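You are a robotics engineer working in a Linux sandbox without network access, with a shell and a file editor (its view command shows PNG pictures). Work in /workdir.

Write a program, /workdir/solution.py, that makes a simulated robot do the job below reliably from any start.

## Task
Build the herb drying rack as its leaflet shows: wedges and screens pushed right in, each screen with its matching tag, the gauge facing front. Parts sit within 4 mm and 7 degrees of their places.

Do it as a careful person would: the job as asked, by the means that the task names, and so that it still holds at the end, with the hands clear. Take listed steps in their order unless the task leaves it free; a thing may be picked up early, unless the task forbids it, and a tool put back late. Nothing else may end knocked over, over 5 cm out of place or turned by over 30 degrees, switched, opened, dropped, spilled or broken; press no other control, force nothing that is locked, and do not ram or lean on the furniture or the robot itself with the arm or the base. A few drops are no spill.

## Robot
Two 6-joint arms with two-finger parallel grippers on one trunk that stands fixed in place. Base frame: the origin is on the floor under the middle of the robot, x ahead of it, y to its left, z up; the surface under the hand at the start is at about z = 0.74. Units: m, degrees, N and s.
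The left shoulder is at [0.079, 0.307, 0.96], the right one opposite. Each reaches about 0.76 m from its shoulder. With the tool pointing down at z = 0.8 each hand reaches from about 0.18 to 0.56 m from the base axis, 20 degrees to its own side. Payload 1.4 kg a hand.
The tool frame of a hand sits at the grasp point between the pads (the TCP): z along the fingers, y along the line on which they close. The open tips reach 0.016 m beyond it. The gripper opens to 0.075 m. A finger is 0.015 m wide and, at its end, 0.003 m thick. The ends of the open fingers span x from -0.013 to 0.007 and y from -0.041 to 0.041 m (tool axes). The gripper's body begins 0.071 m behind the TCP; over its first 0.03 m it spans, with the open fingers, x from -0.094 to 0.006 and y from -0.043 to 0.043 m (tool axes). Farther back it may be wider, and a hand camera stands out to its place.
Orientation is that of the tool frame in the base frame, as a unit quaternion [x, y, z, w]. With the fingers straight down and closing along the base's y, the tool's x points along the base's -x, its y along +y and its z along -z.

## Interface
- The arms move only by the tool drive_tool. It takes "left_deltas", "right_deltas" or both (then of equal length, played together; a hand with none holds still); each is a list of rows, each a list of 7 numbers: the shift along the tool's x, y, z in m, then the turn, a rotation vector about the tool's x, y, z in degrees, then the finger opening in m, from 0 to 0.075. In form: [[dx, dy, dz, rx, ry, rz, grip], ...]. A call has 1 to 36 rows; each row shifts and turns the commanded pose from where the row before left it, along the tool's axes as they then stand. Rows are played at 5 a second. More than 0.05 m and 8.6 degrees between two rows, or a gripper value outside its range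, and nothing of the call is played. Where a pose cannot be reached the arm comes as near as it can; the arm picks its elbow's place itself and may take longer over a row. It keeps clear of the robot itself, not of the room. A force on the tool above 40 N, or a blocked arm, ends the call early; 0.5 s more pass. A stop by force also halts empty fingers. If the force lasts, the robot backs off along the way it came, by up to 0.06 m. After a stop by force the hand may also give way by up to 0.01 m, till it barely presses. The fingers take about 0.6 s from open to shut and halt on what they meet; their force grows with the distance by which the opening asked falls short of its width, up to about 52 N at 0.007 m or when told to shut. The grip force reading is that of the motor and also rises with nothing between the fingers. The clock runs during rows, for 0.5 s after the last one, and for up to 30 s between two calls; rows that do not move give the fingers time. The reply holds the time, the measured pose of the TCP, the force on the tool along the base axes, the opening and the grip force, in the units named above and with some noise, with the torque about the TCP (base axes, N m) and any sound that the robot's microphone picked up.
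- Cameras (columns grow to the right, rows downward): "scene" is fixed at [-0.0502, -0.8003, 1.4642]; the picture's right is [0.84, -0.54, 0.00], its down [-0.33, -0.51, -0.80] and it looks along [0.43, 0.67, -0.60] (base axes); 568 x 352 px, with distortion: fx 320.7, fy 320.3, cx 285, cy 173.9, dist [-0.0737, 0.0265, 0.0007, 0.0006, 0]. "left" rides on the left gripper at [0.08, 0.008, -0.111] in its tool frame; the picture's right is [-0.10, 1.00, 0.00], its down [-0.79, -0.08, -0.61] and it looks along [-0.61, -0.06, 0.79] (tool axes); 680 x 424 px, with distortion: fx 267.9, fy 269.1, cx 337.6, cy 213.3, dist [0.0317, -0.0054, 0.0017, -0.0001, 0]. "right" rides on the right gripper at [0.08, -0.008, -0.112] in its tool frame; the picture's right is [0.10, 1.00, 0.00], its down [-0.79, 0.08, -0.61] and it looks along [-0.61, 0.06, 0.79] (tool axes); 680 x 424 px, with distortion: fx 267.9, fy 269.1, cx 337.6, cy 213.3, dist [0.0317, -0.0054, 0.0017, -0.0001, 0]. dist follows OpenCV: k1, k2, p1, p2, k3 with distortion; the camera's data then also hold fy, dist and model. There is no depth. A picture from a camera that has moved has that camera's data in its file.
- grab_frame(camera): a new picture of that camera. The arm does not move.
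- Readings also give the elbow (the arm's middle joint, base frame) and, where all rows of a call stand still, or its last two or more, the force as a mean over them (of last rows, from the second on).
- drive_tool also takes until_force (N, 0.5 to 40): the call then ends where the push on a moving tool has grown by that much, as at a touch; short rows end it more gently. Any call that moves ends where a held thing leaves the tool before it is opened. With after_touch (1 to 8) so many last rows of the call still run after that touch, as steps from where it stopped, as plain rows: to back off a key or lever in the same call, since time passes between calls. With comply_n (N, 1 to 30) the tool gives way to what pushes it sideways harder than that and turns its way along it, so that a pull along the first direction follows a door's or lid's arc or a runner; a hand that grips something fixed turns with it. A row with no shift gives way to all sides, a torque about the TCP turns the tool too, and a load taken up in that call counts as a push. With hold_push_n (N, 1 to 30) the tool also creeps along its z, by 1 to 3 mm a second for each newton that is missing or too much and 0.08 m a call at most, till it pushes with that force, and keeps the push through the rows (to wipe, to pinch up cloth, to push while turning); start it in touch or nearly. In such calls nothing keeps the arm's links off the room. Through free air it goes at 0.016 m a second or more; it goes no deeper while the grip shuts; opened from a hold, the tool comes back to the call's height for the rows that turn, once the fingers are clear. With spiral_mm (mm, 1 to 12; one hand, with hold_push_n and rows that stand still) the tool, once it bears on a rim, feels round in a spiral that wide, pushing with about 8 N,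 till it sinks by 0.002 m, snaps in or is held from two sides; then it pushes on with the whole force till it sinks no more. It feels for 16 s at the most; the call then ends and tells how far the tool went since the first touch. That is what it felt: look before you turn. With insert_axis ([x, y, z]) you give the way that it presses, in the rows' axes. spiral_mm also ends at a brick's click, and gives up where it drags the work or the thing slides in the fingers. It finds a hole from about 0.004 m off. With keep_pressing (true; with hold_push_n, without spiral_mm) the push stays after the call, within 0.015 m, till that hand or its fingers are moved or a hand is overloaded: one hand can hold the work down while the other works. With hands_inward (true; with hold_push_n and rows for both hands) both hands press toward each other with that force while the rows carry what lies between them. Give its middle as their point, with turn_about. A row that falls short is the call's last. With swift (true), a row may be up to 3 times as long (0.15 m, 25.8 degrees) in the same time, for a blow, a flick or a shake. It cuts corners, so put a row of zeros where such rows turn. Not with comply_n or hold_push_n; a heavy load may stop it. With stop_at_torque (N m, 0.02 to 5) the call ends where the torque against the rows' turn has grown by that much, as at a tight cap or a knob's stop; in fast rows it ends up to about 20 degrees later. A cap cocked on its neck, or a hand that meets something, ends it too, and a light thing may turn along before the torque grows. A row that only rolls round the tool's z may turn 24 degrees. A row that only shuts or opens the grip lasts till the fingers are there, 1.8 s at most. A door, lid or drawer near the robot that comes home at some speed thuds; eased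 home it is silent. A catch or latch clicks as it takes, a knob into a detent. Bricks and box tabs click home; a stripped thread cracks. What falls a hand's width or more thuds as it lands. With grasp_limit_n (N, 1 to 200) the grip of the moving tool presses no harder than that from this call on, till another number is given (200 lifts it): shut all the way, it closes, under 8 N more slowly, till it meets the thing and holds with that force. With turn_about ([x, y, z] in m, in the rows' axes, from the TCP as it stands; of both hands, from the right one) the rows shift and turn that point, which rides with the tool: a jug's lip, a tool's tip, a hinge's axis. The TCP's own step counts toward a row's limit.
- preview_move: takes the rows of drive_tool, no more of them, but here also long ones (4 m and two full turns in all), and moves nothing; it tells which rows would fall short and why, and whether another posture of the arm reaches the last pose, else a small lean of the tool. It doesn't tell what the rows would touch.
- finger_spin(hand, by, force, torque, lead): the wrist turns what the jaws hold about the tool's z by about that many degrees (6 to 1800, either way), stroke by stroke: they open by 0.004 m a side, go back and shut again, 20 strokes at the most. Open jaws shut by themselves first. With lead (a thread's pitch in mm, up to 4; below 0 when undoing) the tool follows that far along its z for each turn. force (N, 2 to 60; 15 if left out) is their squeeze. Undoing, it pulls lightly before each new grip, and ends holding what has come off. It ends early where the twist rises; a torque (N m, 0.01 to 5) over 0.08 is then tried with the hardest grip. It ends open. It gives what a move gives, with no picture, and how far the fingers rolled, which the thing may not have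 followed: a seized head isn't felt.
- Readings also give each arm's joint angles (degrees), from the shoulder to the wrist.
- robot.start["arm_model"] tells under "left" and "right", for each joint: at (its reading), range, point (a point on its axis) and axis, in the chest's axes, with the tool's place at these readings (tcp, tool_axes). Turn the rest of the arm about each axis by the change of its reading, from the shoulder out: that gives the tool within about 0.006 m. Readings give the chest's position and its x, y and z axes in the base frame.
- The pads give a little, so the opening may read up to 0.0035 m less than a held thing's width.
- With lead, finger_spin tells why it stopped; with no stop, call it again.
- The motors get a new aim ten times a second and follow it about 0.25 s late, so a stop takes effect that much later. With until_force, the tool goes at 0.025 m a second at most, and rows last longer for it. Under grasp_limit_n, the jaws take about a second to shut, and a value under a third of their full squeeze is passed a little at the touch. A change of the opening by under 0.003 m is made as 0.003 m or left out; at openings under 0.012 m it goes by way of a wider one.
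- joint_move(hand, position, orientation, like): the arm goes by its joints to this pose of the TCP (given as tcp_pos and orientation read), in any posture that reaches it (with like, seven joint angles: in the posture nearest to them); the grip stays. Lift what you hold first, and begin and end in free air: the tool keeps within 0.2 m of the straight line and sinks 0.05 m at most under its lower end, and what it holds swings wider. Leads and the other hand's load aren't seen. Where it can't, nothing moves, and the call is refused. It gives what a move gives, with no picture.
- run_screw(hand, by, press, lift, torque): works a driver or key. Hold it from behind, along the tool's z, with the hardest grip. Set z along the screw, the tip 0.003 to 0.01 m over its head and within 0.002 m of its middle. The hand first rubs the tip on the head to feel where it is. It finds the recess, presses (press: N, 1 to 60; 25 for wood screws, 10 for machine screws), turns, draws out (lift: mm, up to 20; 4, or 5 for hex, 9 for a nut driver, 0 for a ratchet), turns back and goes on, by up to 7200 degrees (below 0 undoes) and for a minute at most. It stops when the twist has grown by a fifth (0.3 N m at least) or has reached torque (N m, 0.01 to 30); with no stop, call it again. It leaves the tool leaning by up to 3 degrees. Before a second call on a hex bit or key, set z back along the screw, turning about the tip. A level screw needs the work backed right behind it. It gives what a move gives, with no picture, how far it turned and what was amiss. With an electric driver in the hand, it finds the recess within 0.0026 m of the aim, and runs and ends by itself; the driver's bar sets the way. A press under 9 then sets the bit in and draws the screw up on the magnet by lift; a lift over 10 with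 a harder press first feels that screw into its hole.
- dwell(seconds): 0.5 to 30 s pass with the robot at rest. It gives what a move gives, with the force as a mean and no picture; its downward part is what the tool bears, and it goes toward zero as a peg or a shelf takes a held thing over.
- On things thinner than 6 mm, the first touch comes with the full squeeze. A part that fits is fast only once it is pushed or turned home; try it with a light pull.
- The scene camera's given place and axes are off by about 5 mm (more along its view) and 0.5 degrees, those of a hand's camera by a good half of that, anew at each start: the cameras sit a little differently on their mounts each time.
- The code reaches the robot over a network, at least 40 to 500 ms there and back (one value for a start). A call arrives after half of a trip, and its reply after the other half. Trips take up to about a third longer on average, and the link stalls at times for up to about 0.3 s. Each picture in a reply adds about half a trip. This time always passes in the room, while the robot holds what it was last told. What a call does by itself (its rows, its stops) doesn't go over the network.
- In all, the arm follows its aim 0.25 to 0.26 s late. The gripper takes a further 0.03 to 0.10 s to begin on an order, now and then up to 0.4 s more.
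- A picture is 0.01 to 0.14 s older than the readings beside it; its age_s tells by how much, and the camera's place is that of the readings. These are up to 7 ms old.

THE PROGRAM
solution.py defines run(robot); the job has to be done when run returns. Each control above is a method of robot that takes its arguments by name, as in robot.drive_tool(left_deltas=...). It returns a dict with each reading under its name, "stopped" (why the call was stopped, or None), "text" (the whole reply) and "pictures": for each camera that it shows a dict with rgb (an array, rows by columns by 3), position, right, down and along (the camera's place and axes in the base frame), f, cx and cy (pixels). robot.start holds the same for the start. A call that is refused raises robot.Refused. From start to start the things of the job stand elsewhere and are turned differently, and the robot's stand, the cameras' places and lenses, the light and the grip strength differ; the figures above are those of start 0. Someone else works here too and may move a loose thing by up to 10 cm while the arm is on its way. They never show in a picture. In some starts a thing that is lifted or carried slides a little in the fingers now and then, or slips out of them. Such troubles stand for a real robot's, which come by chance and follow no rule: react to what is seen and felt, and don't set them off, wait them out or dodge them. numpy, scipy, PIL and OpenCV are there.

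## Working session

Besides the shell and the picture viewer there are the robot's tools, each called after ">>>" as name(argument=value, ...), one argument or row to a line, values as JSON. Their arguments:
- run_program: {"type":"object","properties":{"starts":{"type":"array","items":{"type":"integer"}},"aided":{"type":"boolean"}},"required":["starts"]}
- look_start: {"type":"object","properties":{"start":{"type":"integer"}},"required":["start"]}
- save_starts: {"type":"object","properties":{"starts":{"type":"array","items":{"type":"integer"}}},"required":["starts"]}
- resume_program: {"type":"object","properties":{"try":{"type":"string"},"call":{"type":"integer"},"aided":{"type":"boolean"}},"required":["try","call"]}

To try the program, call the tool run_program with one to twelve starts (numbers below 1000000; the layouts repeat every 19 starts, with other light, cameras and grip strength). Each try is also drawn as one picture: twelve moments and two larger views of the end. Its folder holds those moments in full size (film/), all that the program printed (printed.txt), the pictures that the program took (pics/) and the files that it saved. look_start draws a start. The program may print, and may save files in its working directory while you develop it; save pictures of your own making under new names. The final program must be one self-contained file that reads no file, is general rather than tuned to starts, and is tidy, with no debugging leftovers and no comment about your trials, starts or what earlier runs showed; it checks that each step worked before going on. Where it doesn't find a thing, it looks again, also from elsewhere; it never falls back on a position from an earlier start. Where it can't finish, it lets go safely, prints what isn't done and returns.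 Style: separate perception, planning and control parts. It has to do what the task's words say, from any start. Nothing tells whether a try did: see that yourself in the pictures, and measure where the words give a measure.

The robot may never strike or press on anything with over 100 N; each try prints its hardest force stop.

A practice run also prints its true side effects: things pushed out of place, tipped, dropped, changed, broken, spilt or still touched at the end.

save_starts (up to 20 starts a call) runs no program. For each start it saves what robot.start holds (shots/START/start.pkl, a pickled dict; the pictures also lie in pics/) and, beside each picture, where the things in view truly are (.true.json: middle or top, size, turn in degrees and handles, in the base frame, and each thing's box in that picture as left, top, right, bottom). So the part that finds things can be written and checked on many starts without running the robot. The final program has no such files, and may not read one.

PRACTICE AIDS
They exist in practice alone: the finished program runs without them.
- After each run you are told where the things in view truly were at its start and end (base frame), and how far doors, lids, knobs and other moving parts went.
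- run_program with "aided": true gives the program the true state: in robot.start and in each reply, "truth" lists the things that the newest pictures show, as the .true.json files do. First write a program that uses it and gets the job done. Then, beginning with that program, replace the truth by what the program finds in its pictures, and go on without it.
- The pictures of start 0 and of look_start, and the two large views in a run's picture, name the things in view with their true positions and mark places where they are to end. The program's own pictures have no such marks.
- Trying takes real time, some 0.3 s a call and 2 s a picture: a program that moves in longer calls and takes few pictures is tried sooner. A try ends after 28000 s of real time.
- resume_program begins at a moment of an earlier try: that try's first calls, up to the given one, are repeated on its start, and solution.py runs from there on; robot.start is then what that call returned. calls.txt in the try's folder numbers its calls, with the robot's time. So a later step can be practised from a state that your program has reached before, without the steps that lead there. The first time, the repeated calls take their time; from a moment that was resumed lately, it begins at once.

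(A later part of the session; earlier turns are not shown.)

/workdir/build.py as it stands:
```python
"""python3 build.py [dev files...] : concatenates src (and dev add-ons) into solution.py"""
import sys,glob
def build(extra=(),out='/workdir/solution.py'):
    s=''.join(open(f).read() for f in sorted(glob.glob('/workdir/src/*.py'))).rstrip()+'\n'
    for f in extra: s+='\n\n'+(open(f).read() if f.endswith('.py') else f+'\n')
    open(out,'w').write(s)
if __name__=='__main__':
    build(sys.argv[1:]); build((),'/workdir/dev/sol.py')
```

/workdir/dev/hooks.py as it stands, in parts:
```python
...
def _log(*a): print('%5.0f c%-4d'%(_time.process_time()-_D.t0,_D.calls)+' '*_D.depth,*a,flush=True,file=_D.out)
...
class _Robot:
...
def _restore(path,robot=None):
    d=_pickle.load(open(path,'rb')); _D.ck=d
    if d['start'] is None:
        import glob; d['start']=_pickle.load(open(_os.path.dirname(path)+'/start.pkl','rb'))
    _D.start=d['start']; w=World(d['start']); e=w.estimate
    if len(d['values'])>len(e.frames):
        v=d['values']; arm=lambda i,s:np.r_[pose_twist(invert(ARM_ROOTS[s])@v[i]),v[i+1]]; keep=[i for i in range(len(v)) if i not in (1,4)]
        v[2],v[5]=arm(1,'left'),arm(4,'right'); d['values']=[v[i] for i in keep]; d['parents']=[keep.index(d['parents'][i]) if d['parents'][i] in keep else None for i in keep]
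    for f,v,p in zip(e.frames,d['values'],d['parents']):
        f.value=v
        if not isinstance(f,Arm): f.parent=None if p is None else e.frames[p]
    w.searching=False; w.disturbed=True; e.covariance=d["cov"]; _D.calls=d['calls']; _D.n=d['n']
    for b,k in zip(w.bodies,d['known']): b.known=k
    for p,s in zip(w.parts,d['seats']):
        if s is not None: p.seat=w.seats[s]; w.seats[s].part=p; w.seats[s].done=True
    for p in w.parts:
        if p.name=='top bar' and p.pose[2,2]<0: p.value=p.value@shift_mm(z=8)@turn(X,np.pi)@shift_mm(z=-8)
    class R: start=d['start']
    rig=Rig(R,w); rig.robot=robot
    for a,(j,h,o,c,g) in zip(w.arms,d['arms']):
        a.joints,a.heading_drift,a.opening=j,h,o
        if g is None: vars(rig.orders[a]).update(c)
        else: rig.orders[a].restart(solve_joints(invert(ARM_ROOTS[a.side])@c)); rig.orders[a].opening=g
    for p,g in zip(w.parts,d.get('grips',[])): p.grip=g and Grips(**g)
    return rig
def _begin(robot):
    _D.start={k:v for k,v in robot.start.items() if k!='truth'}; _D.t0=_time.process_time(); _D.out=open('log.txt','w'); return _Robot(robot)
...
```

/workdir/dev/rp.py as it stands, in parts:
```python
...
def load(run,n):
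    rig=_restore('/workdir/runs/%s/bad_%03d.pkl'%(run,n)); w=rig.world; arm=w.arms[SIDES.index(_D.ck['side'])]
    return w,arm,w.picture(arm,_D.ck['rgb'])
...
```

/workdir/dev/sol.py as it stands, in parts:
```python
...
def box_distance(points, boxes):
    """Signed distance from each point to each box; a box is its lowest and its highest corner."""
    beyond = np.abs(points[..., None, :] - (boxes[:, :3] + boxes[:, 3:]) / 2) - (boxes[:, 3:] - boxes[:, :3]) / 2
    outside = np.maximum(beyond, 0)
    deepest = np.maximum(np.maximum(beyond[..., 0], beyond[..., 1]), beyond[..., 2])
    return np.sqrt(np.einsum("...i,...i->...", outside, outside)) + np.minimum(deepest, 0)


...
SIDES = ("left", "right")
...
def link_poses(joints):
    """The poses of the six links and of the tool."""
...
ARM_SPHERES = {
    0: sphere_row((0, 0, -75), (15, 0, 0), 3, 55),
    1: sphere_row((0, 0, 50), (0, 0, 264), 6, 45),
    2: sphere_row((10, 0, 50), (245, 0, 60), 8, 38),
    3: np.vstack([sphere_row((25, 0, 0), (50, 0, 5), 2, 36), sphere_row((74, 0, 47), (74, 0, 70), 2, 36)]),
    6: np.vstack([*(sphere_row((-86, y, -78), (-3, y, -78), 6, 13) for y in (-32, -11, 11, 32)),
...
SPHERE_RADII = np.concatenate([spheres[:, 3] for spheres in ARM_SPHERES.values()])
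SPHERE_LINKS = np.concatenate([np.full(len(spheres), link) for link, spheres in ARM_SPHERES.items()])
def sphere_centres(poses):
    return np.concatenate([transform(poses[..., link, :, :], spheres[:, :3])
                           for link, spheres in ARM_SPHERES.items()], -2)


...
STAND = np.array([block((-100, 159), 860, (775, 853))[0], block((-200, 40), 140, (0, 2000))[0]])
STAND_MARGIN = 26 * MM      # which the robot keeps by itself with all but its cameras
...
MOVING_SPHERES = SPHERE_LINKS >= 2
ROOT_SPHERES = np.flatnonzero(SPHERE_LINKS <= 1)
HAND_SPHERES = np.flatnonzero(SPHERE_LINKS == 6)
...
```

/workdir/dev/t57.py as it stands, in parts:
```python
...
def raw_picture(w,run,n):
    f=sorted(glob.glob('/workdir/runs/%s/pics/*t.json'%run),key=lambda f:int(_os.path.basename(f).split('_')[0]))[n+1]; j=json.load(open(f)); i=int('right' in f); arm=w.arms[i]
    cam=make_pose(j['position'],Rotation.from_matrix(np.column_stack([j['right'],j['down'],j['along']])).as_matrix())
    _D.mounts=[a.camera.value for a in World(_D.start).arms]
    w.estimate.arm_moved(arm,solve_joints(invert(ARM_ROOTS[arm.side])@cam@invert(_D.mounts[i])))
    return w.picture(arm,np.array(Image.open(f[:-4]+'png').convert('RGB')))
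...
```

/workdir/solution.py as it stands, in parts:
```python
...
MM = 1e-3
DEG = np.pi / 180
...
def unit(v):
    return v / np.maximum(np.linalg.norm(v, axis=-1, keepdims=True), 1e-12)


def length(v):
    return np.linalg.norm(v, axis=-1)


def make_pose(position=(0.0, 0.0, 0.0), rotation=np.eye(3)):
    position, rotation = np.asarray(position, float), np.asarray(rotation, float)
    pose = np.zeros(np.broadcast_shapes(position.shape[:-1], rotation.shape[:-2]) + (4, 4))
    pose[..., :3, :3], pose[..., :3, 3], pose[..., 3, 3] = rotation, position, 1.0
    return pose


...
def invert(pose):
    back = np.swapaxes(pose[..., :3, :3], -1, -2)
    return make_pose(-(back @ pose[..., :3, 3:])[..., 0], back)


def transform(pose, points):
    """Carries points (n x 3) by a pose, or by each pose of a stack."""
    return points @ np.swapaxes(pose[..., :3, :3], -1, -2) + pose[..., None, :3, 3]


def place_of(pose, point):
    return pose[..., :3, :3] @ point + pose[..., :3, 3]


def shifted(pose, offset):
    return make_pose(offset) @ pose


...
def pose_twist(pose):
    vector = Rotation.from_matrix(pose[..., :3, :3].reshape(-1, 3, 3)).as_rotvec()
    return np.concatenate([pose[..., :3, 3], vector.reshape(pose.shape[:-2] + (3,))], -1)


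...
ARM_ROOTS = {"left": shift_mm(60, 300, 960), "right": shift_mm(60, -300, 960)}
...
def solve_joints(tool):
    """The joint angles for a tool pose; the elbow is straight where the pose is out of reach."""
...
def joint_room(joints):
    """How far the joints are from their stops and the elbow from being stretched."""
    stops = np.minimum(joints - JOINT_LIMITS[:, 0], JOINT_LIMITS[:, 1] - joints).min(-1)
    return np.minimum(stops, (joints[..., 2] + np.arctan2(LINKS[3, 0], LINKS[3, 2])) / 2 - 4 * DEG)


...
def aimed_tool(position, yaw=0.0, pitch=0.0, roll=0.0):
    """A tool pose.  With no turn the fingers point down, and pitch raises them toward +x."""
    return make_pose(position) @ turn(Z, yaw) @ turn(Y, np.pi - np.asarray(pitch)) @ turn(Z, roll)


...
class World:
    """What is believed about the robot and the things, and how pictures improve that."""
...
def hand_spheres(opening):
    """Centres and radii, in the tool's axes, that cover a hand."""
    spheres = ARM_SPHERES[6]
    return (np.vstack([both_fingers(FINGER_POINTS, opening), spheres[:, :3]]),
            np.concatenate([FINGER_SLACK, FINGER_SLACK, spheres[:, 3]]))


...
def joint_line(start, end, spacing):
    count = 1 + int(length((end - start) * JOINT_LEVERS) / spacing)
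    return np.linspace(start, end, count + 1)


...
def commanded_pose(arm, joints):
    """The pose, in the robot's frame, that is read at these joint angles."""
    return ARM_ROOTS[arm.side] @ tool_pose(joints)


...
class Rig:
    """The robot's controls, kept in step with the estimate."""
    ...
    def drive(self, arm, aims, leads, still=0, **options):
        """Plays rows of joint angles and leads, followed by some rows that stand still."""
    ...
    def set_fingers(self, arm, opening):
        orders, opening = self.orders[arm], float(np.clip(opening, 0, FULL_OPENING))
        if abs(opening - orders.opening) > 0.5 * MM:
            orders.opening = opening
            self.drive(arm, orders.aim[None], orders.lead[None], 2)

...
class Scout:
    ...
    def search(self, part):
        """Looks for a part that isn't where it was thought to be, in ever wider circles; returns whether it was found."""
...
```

```bash
cd /workdir; export OMP_NUM_THREADS=1 OPENBLAS_NUM_THREADS=1
cat > dev/run_prev.py <<'E'
import re as _re
def run(robot):
    robot=_begin(robot); world=World(robot.start); rig=Rig(robot,world); L,R=world.arms; rng=np.random.default_rng(1)
    def go(arm,pose,opening):
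        j=solve_joints(invert(ARM_ROOTS[arm.side])@pose); rig.orders[arm].opening=opening
        a=joint_line(arm.joints,j,0.015)[1:]; rig.drive(arm,a,0*a,3)
    out=[]
    for ro,lo in ((0.012,0.046),(0.036,0.014)):
        go(L,aimed_tool((0.33,0.25,1.05),-0.3,0.6),lo); go(R,aimed_tool((0.42,0.0,1.0),55*DEG,70*DEG),ro)
        G=commanded_pose(R,R.joints); here=commanded_pose(L,rig.orders[L].aim); n=0
        while n<60:
            T=aimed_tool(place_of(G,14*MM*Z)+rng.normal(0,0.008,3),rng.uniform(-100,0)*DEG,rng.uniform(0,100)*DEG,rng.uniform(-100,100)*DEG)
            poses=T@make_pose(np.outer(np.linspace(-0.09,0.0,31),Z))
            j=solve_joints(invert(ARM_ROOTS['left'])@poses)
            if joint_room(j).min()<5*DEG: continue
            n+=1
            way=commanded_pose(L,np.linspace(rig.orders[L].aim,j[0],5)[:-1]); P=np.concatenate([way,poses])
            tw=pose_twist(invert(P[:-1])@P[1:])/(1,1,1,DEG,DEG,DEG)
            t=robot.preview_move(left_deltas=[[*r,lo] for r in tw.tolist()])['text']
            m=_re.search(r'\(row (\d+): ([^;]*);',t)
            out.append((G,ro,P,lo,t)); 
            if not m: _log(n,t[:100]); k=len(P)-1
            else: k=int(m.group(1))
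            a,ra=hand_spheres(ro); b,rb=hand_spheres(lo); d=length(transform(G,a)[:,None]-transform(P[k],b))-ra[:,None]-rb; i,jj=np.unravel_index(d.argmin(),d.shape)
            _log(n,k,m and m.group(2),'gap %.1f'%(d.min()/MM),a[i]/MM,b[jj]/MM)
    _pickle.dump(out,open('prev.pkl','wb'))
    go(R,aimed_tool((0.3,-0.4,1.0),0,0.2),0.075); out=[]; n=0
    while n<250:
        T=aimed_tool(rng.uniform((0.15,0.05,0.78),(0.3,0.5,1.1)),rng.uniform(-100,100)*DEG,rng.uniform(-50,50)*DEG,rng.uniform(-100,100)*DEG)
        u=unit((T[:3,3]-(0.06,0.3,0))*(1,1,0)); poses=shifted(T,np.outer(np.linspace(0.1,-0.02,31),u)); j=solve_joints(invert(ARM_ROOTS['left'])@poses)
        if joint_room(j).min()<1*DEG: continue
        n+=1; way=commanded_pose(L,np.linspace(rig.orders[L].aim,j[0],5)[:-1]); P=np.concatenate([way,poses]); tw=pose_twist(invert(P[:-1])@P[1:])/(1,1,1,DEG,DEG,DEG)
        if n==125: rig.set_fingers(L,0.075)
        out.append((P,L.opening,robot.preview_move(left_deltas=[[*r,rig.orders[L].opening] for r in tw.tolist()])['text']))
    _pickle.dump(out,open('prev2.pkl','wb'))
E
python3 build.py dev/hooks.py dev/run_prev.py "pass" && tail -2 solution.py; grep -h "robot's body" runs/04[2-5]*/log.txt | cut -c1-200 | head -20
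```

```text
pass
  159 c359   TEXT right hand out of reach, approached as far as the arm can: row 1 (row 1: the arm would meet the robot's body; short by 0.008 m and 0.0 degrees)
  280 c539   TEXT left hand out of reach, approached as far as the arm can: row 5 (row 5: the arm would meet the robot's body; short by 0.004 m and 0.0 degrees)
  289 c553   TEXT left hand out of reach, approached as far as the arm can: row 5 (row 5: the arm would meet the robot's body; short by 0.004 m and 0.0 degrees)
  244 c535   TEXT right hand out of reach, approached as far as the arm can: row 24 (row 24: the arm would meet the robot's body; short by 0.004 m and 0.0 degrees)
  175 c435   TEXT right hand out of reach, approached as far as the arm can: row 1 (row 1: the arm would meet the robot's body; short by 0.004 m and 0.0 degrees)
  148 c359   TEXT right hand out of reach, approached as far as the arm can: row 1 (row 1: the arm would meet the robot's body; short by 0.004 m and 0.0 degrees)
  153 c373   TEXT right hand out of reach, approached as far as the arm can: row 1 (row 1: the arm would meet the robot's body; short by 0.004 m and 0.0 degrees)
```

>>> run_program(
  starts=[0],
  aided=true,
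)

```text
start 0: the program ran to its end; ended at 124 s after 378 calls; force stops 0; side effects: none; picture: runs/046_start0/film.png
truly, at the start (base frame, m): side frame middle [0.575, 0.26, 0.872], turned -95.0 degrees; side frame middle [0.57, 0.208, 0.872], turned 85.0 degrees; top bar middle [0.474, -0.455, 0.76], turned -5.0 degrees; wedge key middle [0.4, -0.573, 0.752], turned 117.0 degrees; wedge key middle [0.257, -0.479, 0.764], turned 27.0 degrees; humidity gauge middle [0.498, -0.523, 0.788], turned -95.0 degrees; nettle screen middle [0.357, -0.32, 0.76], turned -95.0 degrees; nettle tag middle [0.366, 0.22, 0.771], turned -95.0 degrees; calendula screen middle [0.551, 0.075, 0.76], turned -95.0 degrees; calendula tag middle [0.371, 0.282, 0.771], turned -95.0 degrees; lavender screen middle [0.392, 0.089, 0.76], turned -95.0 degrees; lavender tag middle [0.435, 0.214, 0.771], turned -95.0 degrees; chamomile screen middle [0.516, -0.334, 0.76], turned -95.0 degrees; chamomile tag middle [0.441, 0.276, 0.771], turned -95.0 degrees; teal work board middle [0.452, -0.122, 0.757], turned -95.0 degrees; rack base middle [0.527, -0.129, 0.765], turned -95.0 degrees
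truly, at the end (base frame, m): side frame middle [0.575, 0.26, 0.872], turned -95.0 degrees; side frame middle [0.57, 0.208, 0.872], turned 85.0 degrees; top bar middle [0.474, -0.455, 0.76], turned -5.0 degrees; wedge key middle [0.4, -0.573, 0.752], turned 117.0 degrees; wedge key middle [0.257, -0.479, 0.764], turned 27.0 degrees; humidity gauge middle [0.498, -0.523, 0.788], turned -95.0 degrees; nettle screen middle [0.357, -0.32, 0.76], turned -95.0 degrees; nettle tag middle [0.366, 0.22, 0.771], turned -95.0 degrees; calendula screen middle [0.551, 0.075, 0.76], turned -95.0 degrees; calendula tag middle [0.371, 0.282, 0.771], turned -95.0 degrees; lavender screen middle [0.392, 0.089, 0.76], turned -95.0 degrees; lavender tag middle [0.435, 0.214, 0.771], turned -95.0 degrees; chamomile screen middle [0.516, -0.334, 0.76], turned -95.0 degrees; teal work board middle [0.452, -0.122, 0.757], turned -95.0 degrees; plantain salve tin middle [0.323, -0.744, 0.749], turned -95.0 degrees; rack base middle [0.527, -0.129, 0.765], turned -95.0 degrees
```

```bash
cd /workdir; grep gap runs/046_start0/log.txt | cut -c13-150 | awk 'NR%2' | head -70
```

```text
1 34 None gap -7.5 [-67.9   6.  -43. ] [-19.6 -32.  -78. ]
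3 34 None gap -17.7 [-36.2  32.  -78. ] [-86.  32. -78.]
5 34 None gap -0.9 [ -2.   20.1 -29. ] [-20.  -37.1 -29. ]
7 34 None gap 0.9 [  0.2   6.  -16. ] [  2.1 -23.   12. ]
9 34 None gap -2.9 [-86.  32. -78.] [-78.8 -51.  -70. ]
11 34 None gap 0.0 [-40.   6. -22.] [-40.  -33.9 -22. ]
13 34 None gap -22.8 [ -44.    0. -105.] [-96. -46. -52.]
15 34 None gap -0.0 [-40.   16.9 -22. ] [  7. -34. -48.]
17 34 None gap 1.0 [-19.   6.   0.] [-13.8 -27.5   0. ]
19 34 None gap 0.6 [-27.2  -6.  -16. ] [  7.  -29.5 -10. ]
21 34 None gap -16.3 [ -44.     0.  -122.5] [  88.   -9. -121.]
23 34 None gap -4.0 [-47.   20.1 -29. ] [ -3. -11. -78.]
25 34 None gap -24.3 [-69.4  32.  -78. ] [-83.   9. -97.]
27 34 None gap 0.2 [ -6.7   6.  -16. ] [  7. -23. -10.]
29 34 None gap -26.3 [-78.8  31.5 -61. ] [ -44.    0. -105.]
31 34 None gap 5.9 [-96.   6. -52.] [-96.   34.5 -52. ]
33 34 None gap -2.3 [-27.3  29.  -52. ] [ -3. -32. -78.]
35 34 None gap 1.0 [-4. -6. 16.] [-19.  23.   0.]
37 34 None gap 0.7 [  7.   10.3 -16. ] [ -7.8 -23.   12. ]
39 34 None gap -9.9 [-86.  32. -78.] [-86.  11. -78.]
41 34 None gap 0.2 [ -6.7   6.  -16. ] [ -8.2 -28.5  -5. ]
43 34 None gap 0.4 [ -2.   20.1 -29. ] [-40. -23. -22.]
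45 34 None gap 0.8 [ -6.7   6.  -16. ] [ -2.2 -23.    8. ]
47 34 None gap 0.5 [-16.3  12.5 -10. ] [-23.5 -23.   -5. ]
49 34 None gap -0.6 [  7.  29. -52.] [  7. -46. -52.]
51 34 None gap -1.7 [-55.8  -6.  -36. ] [ -3. -32. -78.]
53 34 None gap -21.4 [ -3.  32. -78.] [-52.8  32.  -78. ]
55 34 None gap -9.1 [-45.3  23.3 -36. ] [ -3. -11. -78.]
57 34 None gap 0.1 [-20.   6. -29.] [-28.   29.5 -10. ]
59 34 None gap -19.3 [ -44.    0. -105.] [-96.   34.5 -52. ]
1 34 None gap -6.4 [-55.8  35.3 -36. ] [ -3. -32. -78.]
3 34 None gap -9.0 [-40.   23.5 -22. ] [-19.6 -32.  -78. ]
5 34 None gap -0.0 [ -8.7  28.9 -22. ] [  7.  -24.3 -36. ]
7 34 None gap -27.6 [ -44.    0. -105.] [-96.  35. -70.]
9 34 None gap -8.7 [-55.8  35.3 -36. ] [-52.8  32.  -78. ]
11 34 None gap -18.9 [-52.8  32.  -78. ] [-86.  32. -78.]
13 34 None gap 0.9 [-15.2  18.    4. ] [  7.  -14.1 -29. ]
15 34 None gap 1.4 [  7. -18.  12.] [-7.8 10.  12. ]
17 34 None gap 1.6 [ -6.9 -21.5   8. ] [-15.2  -7.    4. ]
19 34 None gap -2.9 [-55.8  18.  -36. ] [ -3. -32. -78.]
21 34 None gap 0.7 [-11.   32.1 -29. ] [-40.  -17.9 -22. ]
23 34 None gap 1.0 [ 2.4 18.   8. ] [  7.  -12.5 -22. ]
25 34 None gap -21.3 [-36.2  32.  -78. ] [-36.2 -32.  -78. ]
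27 34 None gap -29.5 [-96.  41. -52.] [ -44.     0.  -122.5]
29 34 None gap 1.3 [-4. 18. 16.] [ -6.7 -15.6 -16. ]
31 34 None gap 1.2 [ 1.4 18.   4. ] [  7.  -12.5  -5. ]
33 34 None gap -12.0 [-51.  40. -48.] [-36.2 -32.  -78. ]
35 34 None gap -28.6 [ -44.    0. -105.] [-86.  32. -78.]
37 34 None gap -14.8 [-52.8  32.  -78. ] [-52.8  32.  -78. ]
39 34 None gap -22.2 [ -44.    0. -105.] [-96.   7. -61.]
41 34 None gap 0.8 [-8.6 18.   0. ] [  7.   7. -22.]
43 34 None gap -0.0 [-61.7  46.  -70. ] [-96.  -7. -52.]
45 34 None gap -22.2 [-52.8  11.  -78. ] [-86. -11. -78.]
47 34 None gap 0.8 [-6.9 18.   8. ] [-13.3  12.5  -5. ]
49 34 None gap -23.3 [-69.4  11.  -78. ] [-86.  32. -78.]
51 34 None gap -6.7 [-52.8  32.  -78. ] [-96.   18.5 -52. ]
53 34 None gap -12.4 [-44.5  46.  -70. ] [-52.8  32.  -78. ]
55 34 None gap -1.5 [-67.9  28.1 -43. ] [-96.  30. -52.]
57 34 None gap -7.6 [-19.6  32.  -78. ] [-61.7  30.  -52. ]
59 34 None gap 4.4 [-4. 18. 16.] [ 7.  11.5  0. ]
```

```bash
cd /workdir; python3 - <<'E'
import pickle,collections,re
for f in ('prev','prev2'):
    o=pickle.load(open('runs/046_start0/%s.pkl'%f,'rb'))
    c=collections.Counter(re.sub(r'[\d.]+(, [\d.]+)*','N',x[-1])[:260] for x in o)
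    for k,v in c.most_common(8): print(v,k)
E
grep -B12 -A3 "other arm" runs/045_start99/log.txt | cut -c1-170
```

```text
117 every row is in reach
2 left hand would fall short: row N (row N: the arm would meet the other arm; short by N m and N degrees; no clear posture reaches the last pose from here; it does with the tool turned by [-N, -N] degrees about the base axes)
1 left hand would fall short: row N (row N: the arm would meet the other arm; short by N m and N degrees; no clear posture reaches the last pose from here; it does with the tool turned by [-N, -N, -N] degrees about the base axes)
188 every row is in reach
35 left hand would fall short: row N (row N: the arm would meet the robot's body; short by N m and N degrees; no clear posture reaches the last pose from here)
8 left hand would fall short: row N (row N: the arm would meet the robot's body; short by N m and N degrees; no clear posture reaches the last pose from here; it does with the tool turned by [N, -N] degrees about the base axes)
7 left hand would fall short: row N (row N: the arm would meet the robot's body; short by N m and N degrees; no clear posture reaches the last pose from here; it does with the tool turned by [-N, -N] degrees about the base axes)
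5 left hand would fall short: row N (row N: the arm would meet the robot's body; short by N m and N degrees; no clear posture reaches the last pose from here; it does with the tool turned by [-N] degrees about the base axes)
4 left hand would fall short: row N (row N: the arm would meet the robot's body; short by N m and N degrees; no clear posture reaches the last pose from here; it does with the tool turned by [N] degrees about the base axes)
3 left hand would fall short: row N (row N: the arm would meet the robot's body; short by N m and N degrees; no clear posture reaches the last pose from here; it does with the tool turned by [-N, -N, -N] degrees about the base axes)
  279 c578   advance 
  279 c579      glide err [-0.6 -0.1 -1.2] trim [ 0.   0.3 -0.6  0.3  0.1  0.2] f [1.2, -1.1, 1.4] rem -1.0/12 side [-1.   0.  -0.  -0.9  0.   0. ]
  282 c580    pic 126 right OK 0.65 racb 0.24/-0.0/479 calt 0.50/0.8/116
  282 c581      glide err [-1.1 -1.6 -4.3] trim [ 0.   0.3 -0.6  0.3  0.1  0.2] f [-4.4, 4.5, 0.9] rem -4.0/12 side [-0.8 -0.2 -0.  -0.8 -0.2 -0. ]
  282 c582     relax err [1.2 0.5 2.2] trim [0. 0. 0. 0. 0. 0.] f [-1.1, 1.6, 0.8] rem -1.9/12 side [ 0.4 -0.  -0.   0.4 -0.   0. ]
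  285 c585   pic 127 left OK 0.78 calt 0.64/0.7/181
  285 c585  sits_right calendula tag
  287 c587   pic 128 right OK 1.02 calt 0.97/0.5/246
  287 c587   -> True
  287 c587  SEATED calendula tag off (0.9 0.8 0.8|0.8 -2.1 1.8) nominal (-2.5 1.6 0.9|1.1 -2.0 1.8)
  287 c587  sits_right calendula screen
  290 c590   pic 129 left OK 0.72 cals 0.63/0.5/1193
  291 c591   TEXT left hand out of reach, approached as far as the arm can: row 19 (row 19: the arm would meet the other arm; short by 0.005 m and 4.0 degrees)
  291 c591   !! Setback the left arm was stopped: out of reach
  291 c591  recover 
  291 c592   park left
```

```bash
cd /workdir/dev; export OMP_NUM_THREADS=1 OPENBLAS_NUM_THREADS=1; (cd ..; python3 build.py)
cat > t59.py <<'E'
import sys; sys.argv=sys.argv[:1]
__name__='x'; exec(open('/workdir/dev/rp.py').read())
import re
o=_pickle.load(open('/workdir/runs/046_start0/prev2.pkl','rb')); root=ARM_ROOTS['left']
def gaps(T,op):
    j=solve_joints(invert(root)@T); links=root@link_poses(j); pts,r=hand_spheres(op); c=sphere_centres(links); btw=MOVING_SPHERES&(SPHERE_LINKS<6)
    C=np.vstack([transform(links[6],pts),c[btw]]); R=np.r_[r,SPHERE_RADII[btw]]; m=STAND_MARGIN*np.r_[pts[:,0]<=50*MM,np.ones(btw.sum())]
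    d=box_distance(C,STAND).min(1)-R-m; i=d.argmin()
    e=length(c[HAND_SPHERES][:,None]-c[ROOT_SPHERES])-SPHERE_RADII[HAND_SPHERES][:,None]-SPHERE_RADII[ROOT_SPHERES]; a,b=np.unravel_index(e.argmin(),e.shape)
    return d.min(),e.min(),'stand %.0f at %s tool %s | root %.0f %s %d | j %s'%(d.min()/MM,(C[i]/MM).round(),(place_of(invert(T),C[i])/MM).round(),e.min()/MM,ARM_SPHERES[6][a,:3]/MM,b,(j/DEG).round())
for P,op,t in o:
    m=re.search(r'\(row (\d+): .*?short by ([\d.]+) m',t)
    if m: k=int(m.group(1)); print('F',k,m.group(2),'%.0f'%(op/MM),gaps(P[k],op)[2])
ok=sorted(gaps(P[-1],op) for P,op,t in o if 'every' in t)
for g in ok[:8]: print('ok',g[2])
for g in sorted(ok,key=lambda g:g[1])[:6]: print('ok',g[2])
E
python3 t59.py | sed 's/\. */ /g; s/  */ /g' | cut -c1-150
```

```text
F 21 0 004 14 stand -20 at [161 75 859 ] tool [ 7 -9 16 ] | root 137 [ -3 32 -78 ] 2 | j [-53 8 32 56 -2 -61 ]
F 4 0 008 14 stand 69 at [211 367 935 ] tool [ 7 29 -48 ] | root -11 [ 88 9 -121 ] 2 | j [ 48 -18 54 44 -46 -3 ]
F 27 0 005 14 stand -25 at [160 418 841 ] tool [ 7 -9 16 ] | root 79 [-19 6 -32 -78 ] 2 | j [19 9 45 60 10 75 ]
F 17 0 004 14 stand 38 at [222 265 865 ] tool [ 7 -9 16 ] | root -8 [ 88 -9 -121 ] 2 | j [-14 -15 49 49 5 -1 ]
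F 30 0 004 14 stand -20 at [162 239 858 ] tool [-4 7 16 ] | root 36 [-52 8 -32 -78 ] 2 | j [-49 -3 49 71 -1 93 ]
F 27 0 004 14 stand -23 at [162 422 856 ] tool [ -5 27 -43 ] | root 51 [ 88 9 -121 ] 2 | j [ 54 -2 58 32 -2 -43 ]
F 34 0 003 14 stand -22 at [163 263 854 ] tool [ 7 10 8 ] | root 10 [ -3 32 -78 ] 2 | j [ 25 -18 63 53 -16 -48 ]
F 19 0 004 14 stand -26 at [160 225 854 ] tool [-96 -32 -61 ] | root 30 [ -44 0 -175 ] 2 | j [-11 -16 75 27 1 82 ]
F 21 0 004 14 stand 21 at [193 282 888 ] tool [ 7 29 -48 ] | root -1 [ 88 9 -121 ] 1 | j [ 10 -39 73 28 -20 -28 ]
F 28 0 005 14 stand -20 at [164 384 855 ] tool [-23 12 -5 ] | root 3 [ -44 0 -140 ] 2 | j [ 36 -48 74 47 10 -104 ]
F 33 0 005 14 stand -20 at [ 80 87 1065 ] tool [ -31 38 -228 ] | root 42 [ 88 -9 -121 ] 2 | j [-85 -0 53 23 33 19 ]
F 31 0 006 14 stand -14 at [171 219 856 ] tool [ 7 18 -22 ] | root -7 [ 88 9 -121 ] 2 | j [-25 -23 67 33 -8 -26 ]
F 19 0 003 14 stand 6 at [191 385 856 ] tool [ 7 9 16 ] | root -8 [ 88 9 -121 ] 2 | j [ 32 -15 52 48 3 -18 ]
F 27 0 003 14 stand -18 at [169 253 854 ] tool [ 7 35 -70 ] | root 32 [ 88 9 -121 ] 0 | j [-21 -13 74 15 2 -42 ]
F 33 0 003 14 stand -23 at [162 219 852 ] tool [ 7 9 16 ] | root 35 [ 88 9 -121 ] 2 | j [-14 -8 53 54 -10 -37 ]
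F 33 0 005 14 stand -23 at [162 220 853 ] tool [ 7 -9 16 ] | root -2 [ -3 -32 -78 ] 1 | j [ -9 -54 71 57 -35 86 ]
F 25 0 004 14 stand 27 at [180 299 902 ] tool [ 7 -9 16 ] | root -13 [ 88 -9 -121 ] 3 | j [-30 -12 45 68 23 -6 ]
F 24 0 004 14 stand 1 at [170 308 878 ] tool [-4 -9 16 ] | root -10 [-52 8 -32 -78 ] 2 | j [-14 -40 60 69 -2 101 ]
F 26 0 004 14 stand -23 at [162 335 854 ] tool [ 7 9 16 ] | root 56 [ 88 9 -121 ] 4 | j [ 35 27 34 71 -3 -34 ]
F 30 0 006 14 stand -24 at [161 252 854 ] tool [-11 -10 8 ] | root 27 [-19 6 -32 -78 ] 2 | j [-45 -13 57 59 3 74 ]
F 27 0 006 14 stand -25 at [160 266 855 ] tool [ 7 -24 -36 ] | root -3 [ 88 -9 -121 ] 2 | j [-27 -16 67 36 5 31 ]
F 29 0 003 14 stand 30 at [163 294 909 ] tool [ 7 9 16 ] | root -17 [ 88 -9 -121 ] 4 | j [-12 -23 46 70 -1 9 ]
F 33 0 007 75 stand -26 at [159 127 799 ] tool [ 7 -40 16 ] | root 53 [ 88 9 -121 ] 2 | j [-37 18 41 46 -7 -24 ]
F 20 0 007 75 stand -24 at [161 92 854 ] tool [ 7 40 16 ] | root 155 [ 88 9 -121 ] 3 | j [-59 7 33 48 1 -61 ]
F 31 0 005 75 stand -26 at [159 431 840 ] tool [-23 -43 -5 ] | root 114 [-86 -32 -78 ] 1 | j [32 20 40 55 14 91 ]
F 21 0 004 75 stand 62 at [125 342 932 ] tool [ 88 9 -121 ] | root -12 [ 88 -9 -121 ] 2 | j [ 27 -45 66 26 -26 10 ]
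F 29 0 003 75 stand -17 at [142 195 862 ] tool [-4 40 16 ] | root 39 [ -3 32 -78 ] 2 | j [-13 -19 59 50 -25 -54 ]
F 20 0 005 75 stand -26 at [158 431 852 ] tool [-35 -55 -36 ] | root 112 [-86 -32 -78 ] 1 | j [44 8 50 39 4 98 ]
F 21 0 004 75 stand -25 at [162 141 851 ] tool [ 7 59 -48 ] | root 131 [ 88 9 -121 ] 2 | j [-51 7 50 25 -3 -61 ]
F 17 0 006 75 stand 26 at [194 340 892 ] tool [ 7 40 16 ] | root -9 [ 88 -9 -121 ] 3 | j [ 8 -19 45 62 -7 5 ]
F 12 0 007 75 stand -26 at [160 150 854 ] tool [ 7 -60 -52 ] | root -9 [ 88 9 -121 ] 1 | j [-44 -8 62 26 15 -13 ]
F 25 0 005 75 stand 5 at [136 456 871 ] tool [ 7 38 -16 ] | root -18 [ 88 9 -121 ] 1 | j [ 68 -50 76 22 -13 -15 ]
F 34 0 005 75 stand -24 at [162 208 852 ] tool [ 7 48 -22 ] | root 101 [ -3 32 -78 ] 1 | j [-44 15 42 56 22 -91 ]
F 33 0 004 75 stand -25 at [142 431 837 ] tool [ 7 38 16 ] | root 39 [ 88 -9 -121 ] 4 | j [37 28 29 66 6 -1 ]
F 4 0 043 75 stand -55 at [108 87 813 ] tool [ 88 9 -121 ] | root 133 [ -3 32 -78 ] 0 | j [-62 15 53 25 46 -87 ]
F 16 0 007 75 stand -21 at [159 417 858 ] tool [ 7 -40 16 ] | root 81 [-52 8 -32 -78 ] 2 | j [ 47 -9 47 58 -15 99 ]
F 17 0 005 75 stand 7 at [192 401 864 ] tool [ 7 60 -48 ] | root -22 [ 88 -9 -121 ] 1 | j [ 14 -13 65 25 2 1 ]
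F 33 0 004 75 stand 79 at [124 284 958 ] tool [ 7 -40 16 ] | root 40 [ -3 -32 -78 ] 3 | j [-15 -33 39 83 0 38 ]
F 34 0 005 75 stand -16 at [166 384 862 ] tool [ 7 63 -61 ] | root -9 [ 88 9 -121 ] 1 | j [ 34 -12 64 26 -20 -15 ]
F 25 0 004 75 stand -25 at [159 336 854 ] tool [ 7 -43 -5 ] | root 38 [ -3 -32 -78 ] 2 | j [ 22 -19 60 46 -7 53 ]
F 24 0 004 75 stand -29 at [159 321 850 ] tool [-10 -66 -70 ] | root 64 [ -44 0 -157 5] 2 | j [ 10 -2 67 28 -24 101 ]
F 14 0 003 75 stand -2 at [185 318 842 ] tool [ 7 -66 -70 ] | root -23 [ 88 -9 -121 ] 1 | j [-6 -3 67 22 49 5 ]
F 31 0 005 75 stand -5 at [180 159 864 ] tool [ 7 -65 -70 ] | root -5 [ 88 9 -121 ] 1 | j [-43 -17 68 17 29 -15 ]
F 4 0 009 75 stand -26 at [160 44 850 ] tool [-68 -58 -43 ] | root 182 [ -44 0 -175 ] 4 | j [-60 16 38 28 2 67 ]
F 18 0 003 75 stand -26 at [160 214 847 ] tool [ 7 -63 -61 ] | root 17 [ 88 -9 -121 ] 1 | j [-23 4 61 23 -3 27 ]
F 28 0 005 75 stand -26 at [159 344 832 ] tool [ 7 -40 16 ] | root 95 [ -3 -32 -78 ] 1 | j [ 48 33 35 65 -24 66 ]
F 31 0 004 75 stand -20 at [166 173 856 ] tool [ 7 -59 -48 ] | root -10 [ 88 9 -121 ] 2 | j [-48 -1 54 39 27 -12 ]
F 26 0 004 75 stand -25 at [160 360 849 ] tool [ 7 -40 16 ] | root 52 [-19 6 -32 -78 ] 2 | j [ 0 -9 54 55 5 81 ]
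F 30 0 006 75 stand -23 at [162 102 820 ] tool [ 7 40 16 ] | root 137 [-86 32 -78 ] 1 | j [ -36 22 34 54 -13 -104 ]
F 26 0 005 75 stand -14 at [171 279 846 ] tool [ 7 40 16 ] | root -7 [ 88 9 -121 ] 3 | j [ 4 2 47 57 -20 -3 ]
F 28 0 006 75 stand 35 at [116 251 914 ] tool [ 7 -40 16 ] | root 17 [ -3 -32 -78 ] 2 | j [-47 -32 48 72 1 41 ]
F 32 0 004 75 stand -35 at [152 353 822 ] tool [ 7 -65 -70 ] | root 34 [ -44 0 -175 ] 2 | j [ 33 -12 79 8 -33 94 ]
F 28 0 005 75 stand -9 at [177 269 860 ] tool [ 7 -66 -70 ] | root 47 [ 88 -9 -121 ] 0 | j [ 4 -6 67 17 -19 46 ]
F 21 0 005 75 stand -25 at [162 58 854 ] tool [ 7 -60 -52 ] | root 107 [ 88 9 -121 ] 4 | j [-59 32 18 72 20 -46 ]
F 31 0 004 75 stand 8 at [146 368 887 ] tool [ 7 -40 16 ] | root 9 [ -3 -32 -78 ] 2 | j [ 16 -45 59 59 8 54 ]
F 20 0 006 75 stand -25 at [160 392 824 ] tool [ 7 -40 16 ] | root 78 [ 88 -9 -121 ] 3 | j [21 13 44 50 15 43 ]
F 24 0 005 75 stand 14 at [184 203 885 ] tool [ 7 -40 16 ] | root -7 [ 88 9 -121 ] 3 | j [-18 -18 48 59 -1 -13 ]
F 32 0 004 75 stand 51 at [190 294 923 ] tool [ 7 -40 16 ] | root -7 [ 88 9 -121 ] 3 | j [-36 -19 43 80 41 -38 ]
F 12 0 005 75 stand -25 at [162 429 852 ] tool [-79 60 -52 ] | root 104 [ -3 32 -78 ] 1 | j [ 36 2 58 28 -0 -79 ]
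F 28 0 007 75 stand -27 at [158 280 848 ] tool [ 7 -43 -5 ] | root -8 [ 88 -9 -121 ] 2 | j [ -3 -14 60 45 -1 29 ]
F 32 0 006 75 stand -31 at [156 415 829 ] tool [ 7 66 -70 ] | root -7 [ 88 -9 -121 ] 1 | j [ 53 16 52 44 -44 27 ]
F 24 0 005 75 stand -13 at [172 413 775 ] tool [ 7 -37 -10 ] | root -3 [ 88 -9 -121 ] 0 | j [16 11 68 6 39 11 ]
ok stand -35 at [ 22 51 1139 ] tool [ 88 -9 -121 ] | root 145 [-86 32 -78 ] 5 | j [ -82 -27 18 80 35 -111 ]
ok stand -34 at [ 70 59 1174 ] tool [ -27 52 -237 ] | root 37 [ 88 9 -121 ] 4 | j [-88 2 27 72 32 -18 ]
ok stand -27 at [158 118 787 ] tool [ 7 40 16 ] | root 144 [ 88 9 -121 ] 4 | j [-44 37 23 53 -17 -48 ]
ok stand -22 at [164 114 856 ] tool [ 7 -32 -61 ] | root 74 [ 88 9 -121 ] 0 | j [-59 -4 61 24 26 -54 ]
ok stand -22 at [159 433 858 ] tool [ 7 35 -70 ] | root 59 [ 88 9 -121 ] 1 | j [ 57 0 61 17 -2 -39 ]
ok stand -19 at [ 34 115 1181 ] tool [ 183 -16 -316 ] | root 43 [ 88 9 -121 ] 4 | j [ 82 -50 33 65 -25 -14 ]
ok stand -18 at [162 162 860 ] tool [ 7 -40 16 ] | root 43 [ 88 -9 -121 ] 2 | j [-59 -6 44 49 9 26 ]
ok stand -17 at [168 297 834 ] tool [ 7 9 16 ] | root 2 [ 88 -9 -121 ] 2 | j [ 35 16 48 60 -32 37 ]
ok stand 93 at [176 302 970 ] tool [ 7 -40 16 ] | root -14 [ 88 -9 -121 ] 4 | j [ -1 -61 45 70 12 5 ]
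ok stand 12 at [152 233 891 ] tool [-4 9 16 ] | root -10 [ 88 -9 -121 ] 4 | j [-32 -12 45 69 -8 13 ]
ok stand 42 at [133 240 921 ] tool [ 7 -40 16 ] | root -7 [ 88 -9 -121 ] 3 | j [ 0 -60 55 70 -19 36 ]
ok stand 93 at [139 333 972 ] tool [ 7 -9 16 ] | root -7 [ 88 -9 -121 ] 5 | j [ 18 -47 39 81 5 1 ]
ok stand 55 at [ 101 126 1035 ] tool [-96 -66 -70 ] | root -4 [ 88 -9 -121 ] 3 | j [-68 -55 52 61 26 15 ]
ok stand 36 at [219 295 871 ] tool [ 7 40 16 ] | root -3 [ 88 9 -121 ] 2 | j [ 7 -21 51 49 -16 -14 ]
```

```bash
cd /workdir/dev; export OMP_NUM_THREADS=1 OPENBLAS_NUM_THREADS=1; grep -B3 "robot's body" ../runs/045*/log.txt | cut -c1-170
cat > t60.py <<'E'
exec(open('t59.py').read().split('for P,op,t in o')[0])
import glob,json
for f in glob.glob('/workdir/runs/04[25]*/log.txt'):
    L=open(f).read().split('\n')
    for i,l in enumerate(L):
        if "robot's body" in l:
            side=l.split('TEXT ')[1].split()[0]; pl=[x for x in L[:i] if ' pic ' in x and side in x][-1]; n=int(pl.split(' pic ')[1].split()[0]); run=f[:-8]
            ff=sorted(glob.glob(run+'/pics/*t.json'),key=lambda f:int(_os.path.basename(f).split('_')[0]))[n+1]; j=json.load(open(ff)); st=_pickle.load(open(run+'/start.pkl','rb'))
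            cam=make_pose(j['position'],Rotation.from_matrix(np.column_stack([j['right'],j['down'],j['along']])).as_matrix()); T=cam@invert(World(st).arms[SIDES.index(side)].camera.value); root=ARM_ROOTS[side]
            print(run[-12:],pl[5:12],l[5:12],gaps(T,0.03)[2])
E
python3 t60.py| sed 's/\. */ /g; s/  */ /g'
```

```text
../runs/045_start103/log.txt-  239 c533  take lavender screen
../runs/045_start103/log.txt-  244 c533   path right 5s NONE
../runs/045_start103/log.txt-  244 c533   park left
../runs/045_start103/log.txt:  244 c535   TEXT right hand out of reach, approached as far as the arm can: row 24 (row 24: the arm would meet the robot's body; short by 0.
--
../runs/045_start108/log.txt-  174 c430  take nettle screen
../runs/045_start108/log.txt-  175 c433   pic 93 right OK 0.87 nets 0.92/0.7/1284
../runs/045_start108/log.txt-  175 c434     settle err [-0.7  0.3  3.9] trim [0. 0. 0. 0. 0. 0.] f [0.3, 0.8, -0.1] 
../runs/045_start108/log.txt:  175 c435   TEXT right hand out of reach, approached as far as the arm can: row 1 (row 1: the arm would meet the robot's body; short by 0.00
--
../runs/045_start97/log.txt-  146 c354  take nettle screen
../runs/045_start97/log.txt-  147 c357   pic 72 right OK 0.79 nets 1.04/0.7/1248
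../runs/045_start97/log.txt-  148 c358     settle err [-1.  -0.3  3.2] trim [0. 0. 0. 0. 0. 0.] f [-0.8, 0.0, 0.4] 
../runs/045_start97/log.txt:  148 c359   TEXT right hand out of reach, approached as far as the arm can: row 1 (row 1: the arm would meet the robot's body; short by 0.004
--
../runs/045_start97/log.txt-  153 c371   pic 75 right OK 0.77 nets 0.99/0.7/1252
../runs/045_start97/log.txt-  153 c371       LEAN 0.1
../runs/045_start97/log.txt-  153 c372     settle err [-0.6  0.3  3.1] trim [0. 0. 0. 0. 0. 0.] f [-0.2, -0.1, 0.9] 
../runs/045_start97/log.txt:  153 c373   TEXT right hand out of reach, approached as far as the arm can: row 1 (row 1: the arm would meet the robot's body; short by 0.004
/045_start97 c357 c359 stand 3 at [ 172 -279 867 ] tool [ 88 9 -121 ] | root 44 [ 88 -9 -121 ] 0 | j [ 5 -1 64 0 2 1 ]
/045_start97 c371 c373 stand 143 at [ 173 -228 1248 ] tool [ -65 173 -418 ] | root 231 [ -44 0 -175 ] 7 | j [ 32 17 19 16 32 -32 ]
045_start108 c433 c435 stand 1 at [ 172 -324 866 ] tool [ 88 -9 -121 ] | root 44 [ 88 9 -121 ] 0 | j [-9 -0 64 1 3 0 ]
/042_start18 c357 c359 stand 4 at [169 -48 872 ] tool [ 88 -9 -121 ] | root 133 [-86 -32 -78 ] 2 | j [ 46 9 49 34 -26 103 ]
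/042_start18 c537 c539 stand 52 at [221 128 919 ] tool [-86 32 -78 ] | root 157 [-86 32 -78 ] 2 | j [ -61 17 36 44 52 -165 ]
/042_start18 c551 c553 stand 109 at [ 212 81 1111 ] tool [-222 190 -56 ] | root 73 [-86 32 -78 ] 8 | j [ -55 68 -76 122 22 -143 ]
045_start103 c533 c535 stand 128 at [296 -63 901 ] tool [ 88 -9 -121 ] | root 189 [ -44 0 -175 ] 4 | j [ 31 7 48 -16 -24 62 ]
```

```bash
cd /workdir; for d in runs/04[0-5]*; do n=${d##*start}; echo "$((n%19)) $d $(grep -m1 ' board ' $d/log.txt | cut -c13-70) $(grep -c Setback $d/log.txt)"; done | sort -n | awk '{print $1,$2,$4,$5,$6,$7,$NF}' | column -c 200; ./lg 045_start97 352 384 | cut -c1-150
```

```text
c354 pic 71 right OK 0.82 wedw 0.87/0.8/268
c354 SEATED left wedge off (-1.0 0.1 -0.1|1.6 0.7 1.5) nominal (-1.2 0.4 0.1|1.6 0.7 1.3)
c354 ==== STEP nettle screen
c354 plan nettle screen r14 c0.57 (-138.9 -204.9 21.9|0 -24.9 -0.1) > (-2.0 0.3 69.8|-0.1 -25.1 -0.1) short 0
c354 take nettle screen
c357 pic 72 right OK 0.79 nets 1.04/0.7/1248
c358 settle err [-1. -0.3 3.2] f [-0.8, 0, 0.4] 
c359 TEXT right hand out of reach, approached as far as the arm can: row 1 (row 1: the arm would meet the robot's body; short by 0.004 m and 0 degrees
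c359 settle FAILED err [0. 0. 0.] f [0, 0.1, -0.5] 
c360 !! Setback the right arm was stopped: out of reach
c360 recover 
c365 sits_right side frame
c367 pic 73 right OK 0.87 sidf 0.81/0.6/1998
c367 SEATED right frame off (-0.3 -0.3 0.3|-0.1 -0.1 0.1) nominal (-0.3 -0.3 0.3|-0.1 -0.1 0.1)
c367 sits_right side frame
c369 pic 74 right OK 0.80 sidf 0.64/0.6/3635
c369 SEATED left frame off (0.1 0 0|0.3 0.2 -0.3) nominal (0.1 0 0|0.3 0.2 -0.3)
c369 plan nettle screen r14 c1.02 (-138.7 -204.7 21.9|0.2 -24.9 -0.2) > (-2.3 -0.4 69.5|0.2 -25.1 -0.1) short 0
c369 take nettle screen
c371 pic 75 right OK 0.77 nets 0.99/0.7/1252
c372 settle err [-0.6 0.3 3.1] f [-0.2, -0.1, 0.9] 
c373 TEXT right hand out of reach, approached as far as the arm can: row 1 (row 1: the arm would meet the robot's body; short by 0.004 m and 0 degrees
c373 settle FAILED err [0. 0. 0.] f [0, 0.5, -0.4] 
c374 !! Setback the right arm was stopped: out of reach
c374 recover 
c379 sits_right side frame
c381 pic 76 right OK 0.77 sidf 0.77/0.7/2287
c381 SEATED right frame off (-0.5 -0.5 0.3|-0.1 -0.3 0) nominal (-0.5 -0.5 0.3|-0.1 -0.3 0)
c381 sits_right side frame
c383 pic 77 right OK 0.82 sidf 0.60/0.7/2370
c383 SEATED left frame off (0.2 0.1 0.2|0.2 0.3 -0.1) nominal (0.2 0.1 0.2|0.2 0.3 -0.1)
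c383 plan nettle screen r14 c1.94 (-134.2 -204.8 21.5|0.2 0.2 -0.3) > (-141.1 -133.7 21.0|-35.5 0 0) short 0
c383 take nettle screenbash: column: command not found
grep: runs/040_start7/log.txt: No such file or directory
grep: runs/040_start7/log.txt: No such file or directory
grep: runs/043_start16/log.txt: No such file or directory
grep: runs/043_start16/log.txt: No such file or directory
grep: runs/043_start34/log.txt: No such file or directory
grep: runs/043_start34/log.txt: No such file or directory
grep: runs/043_start8/log.txt: No such file or directory
grep: runs/043_start8/log.txt: No such file or directory
```

```bash
cd /workdir; for d in runs/03[5-9]* runs/04[0-5]*; do n=${d##*start}; [ -f $d/log.txt ] && echo "$((n%19)) ${d#runs/} $(grep -m1 ' board (' $d/log.txt | sed 's/.*board (//; s/|/ /') $(grep -c Setback $d/log.txt)"; done | sort -n | awk '{print $1,$2,$3,$4,$5,$6,"s"$NF}' | paste - - -; df -h . | tail -1
```

```text
0 042_start38 452.8 -121.9 752.2 -4.8 s0	0 045_start95 452.0 -122.8 752.4 -4.8 s1	1 035_start1 399.8 -112.4 751.9 -0.2 s19
1 036_start1 0    s0	1 037_start1 399.6 -111.0 752.2 -0.2 s1	1 045_start96 405.3 -108.3 752.0 0.0 s3
2 035_start2 432.8 -61.8 751.9 5.0 s14	2 037_start2 432.9 -62.3 752.1 4.9 s8	2 045_start97 434.9 -57.1 751.7 5.4 s17
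3 035_start3 495.4 -33.1 751.9 0.2 s5	3 038_start3 495.9 -32.8 752.0 0.2 s0	3 045_start98 494.8 -35.8 752.2 0.3 s3
4 038_start4 468.8 10.7 752.1 -1.7 s7	4 042_start23 470.7 11.9 752.6 -2.0 s1	4 045_start99 471.0 12.1 752.3 -1.9 s4
5 038_start5 504.3 -96.0 751.2 -2.7 s0	5 045_start100 506.5 -92.6 752.0 -2.1 s37	6 035_start6 442.2 -33.8 751.2 0.3 s21
6 037_start6 442.3 -32.9 751.8 0.4 s2	6 045_start101 436.0 -32.2 751.8 0.2 s0	7 037_start7 420.8 -134.8 752.0 0.0 s30
7 038_start7 420.7 -135.6 752.7 0.1 s3	7 041_start7 0    s0	7 042_start7 428.5 -138.2 752.3 -0.6 s0
8 038_start8 475.0 -68.2 752.0 -5.8 s5	8 042_start27 478.7 -67.3 752.7 -5.2 s0	8 044_start8 479.7 -67.4 752.4 -5.3 s0
8 045_start103 477.6 -68.0 751.6 -5.2 s1	9 038_start9 479.1 -51.2 752.5 -6.3 s5	9 042_start28 482.1 -48.2 751.7 -6.0 s0
9 045_start104 482.8 -47.0 751.8 -6.1 s2	10 037_start10 407.9 43.1 751.9 1.3 s4	10 045_start105 405.5 48.7 752.4 2.0 s5
11 038_start11 459.2 -68.9 751.4 3.7 s7	11 042_start11 451.6 -73.0 751.9 3.5 s0	12 037_start12 380.7 -123.2 752.2 -5.3 s3
12 045_start107 381.6 -126.8 751.7 -5.3 s1	13 038_start13 466.8 -134.8 752.5 -3.6 s0	13 045_start108 472.4 -135.6 752.5 -4.0 s3
14 042_start14 445.2 68.9 752.2 1.1 s1	15 037_start15 402.1 -26.5 752.1 -0.4 s30	15 042_start34 402.1 -23.5 751.9 -0.1 s11
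15 044_start34 402.7 -23.6 752.0 -0.1 s0	16 042_start16 399.3 -49.5 752.4 6.1 s3	16 044_start16 398.7 -49.3 752.3 6.0 s0
17 037_start17 487.0 -43.5 752.3 -6.9 s1	18 042_start18 413.5 0.5 752.3 -5.5 s3	
/dev/vda        252G  9.8G   72G  13% /
```

```bash
cd /workdir; cat dev/zo.py; cat dev/mo.py; ./lg 045_start97 441 482 | grep " pic " | cut -c1-100
```

```text
"""zo.py RUN scale n,x,y,half ... : zoomed overlay crops -> v/a.png"""
import sys,cv2,numpy as np,glob
run=glob.glob('/workdir/runs/'+sys.argv[1]+'*')[0]; size=int(sys.argv[2]); ims=[]
for a in sys.argv[3:]:
    n,x,y,h=map(int,a.split(',')); im=cv2.imread(f'{run}/o_{n:03d}.jpg'); im=cv2.copyMakeBorder(im,h,h,h,h,0)
    ims.append(cv2.resize(im[y:y+2*h,x:x+2*h],(size,size),interpolation=cv2.INTER_CUBIC))
cv2.imwrite('/workdir/v/a.png',np.hstack(ims))
"""mo.py cols scale RUN_start:n ... : overlays of several runs -> v/a.png"""
import sys,cv2,numpy as np
cols,sc=int(sys.argv[1]),float(sys.argv[2])
ims=[cv2.resize(cv2.imread('/workdir/runs/%s/o_%03d.jpg'%(a.split(':')[0].replace('_','_start'),int(a.split(':')[1]))),None,fx=sc,fy=sc,interpolation=cv2.INTER_AREA) for a in sys.argv[3:]]
while len(ims)%cols: ims.append(ims[0]*0)
cv2.imwrite('/workdir/v/a.png',np.vstack([np.hstack(ims[i:i+cols]) for i in range(0,len(ims),cols)]))
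c441 pic 87 left OK 0.66 nets 0.64/0.6/1275
c444 pic 88 left OK 0.89 nett 0.66/-0.2/222
c453 pic 89 left OK 0.89 nett 0.34/-0.4/156
c454 pic 90 left OK 0.92 nett 0.85/0/103
c457 pic 91 left OK 0.92 nett 0.83/0/103
c458 pic 92 left OK 0.92 nett 0.80/0/103
c460 pic 93 right OK 0.94 nets 0.91/0.5/1012
c463 pic 94 left OK 0.76 racb 0.17/-0.1/660 nett 1.10/0.8/112
c464 pic 95 left OK 0.77 racb 0.11/-0.1/660 nett 1.10/0.8/112
c471 pic 96 left OK 0.75 racb 0.23/0.2/727 nett -0.11/0.4/157
c475 pic 97 left OK 0.72 
c477 pic 98 left OK 0.94 
c479 pic 99 left OK 0.84 racb 0.30/-0.2/268
c481 pic 100 left OK 0.80 
```

```bash
cd /workdir; python3 dev/mo.py 2 0.7 045_97:88 045_97:95 045_97:96 045_97:100
```

```text
(no output)
```

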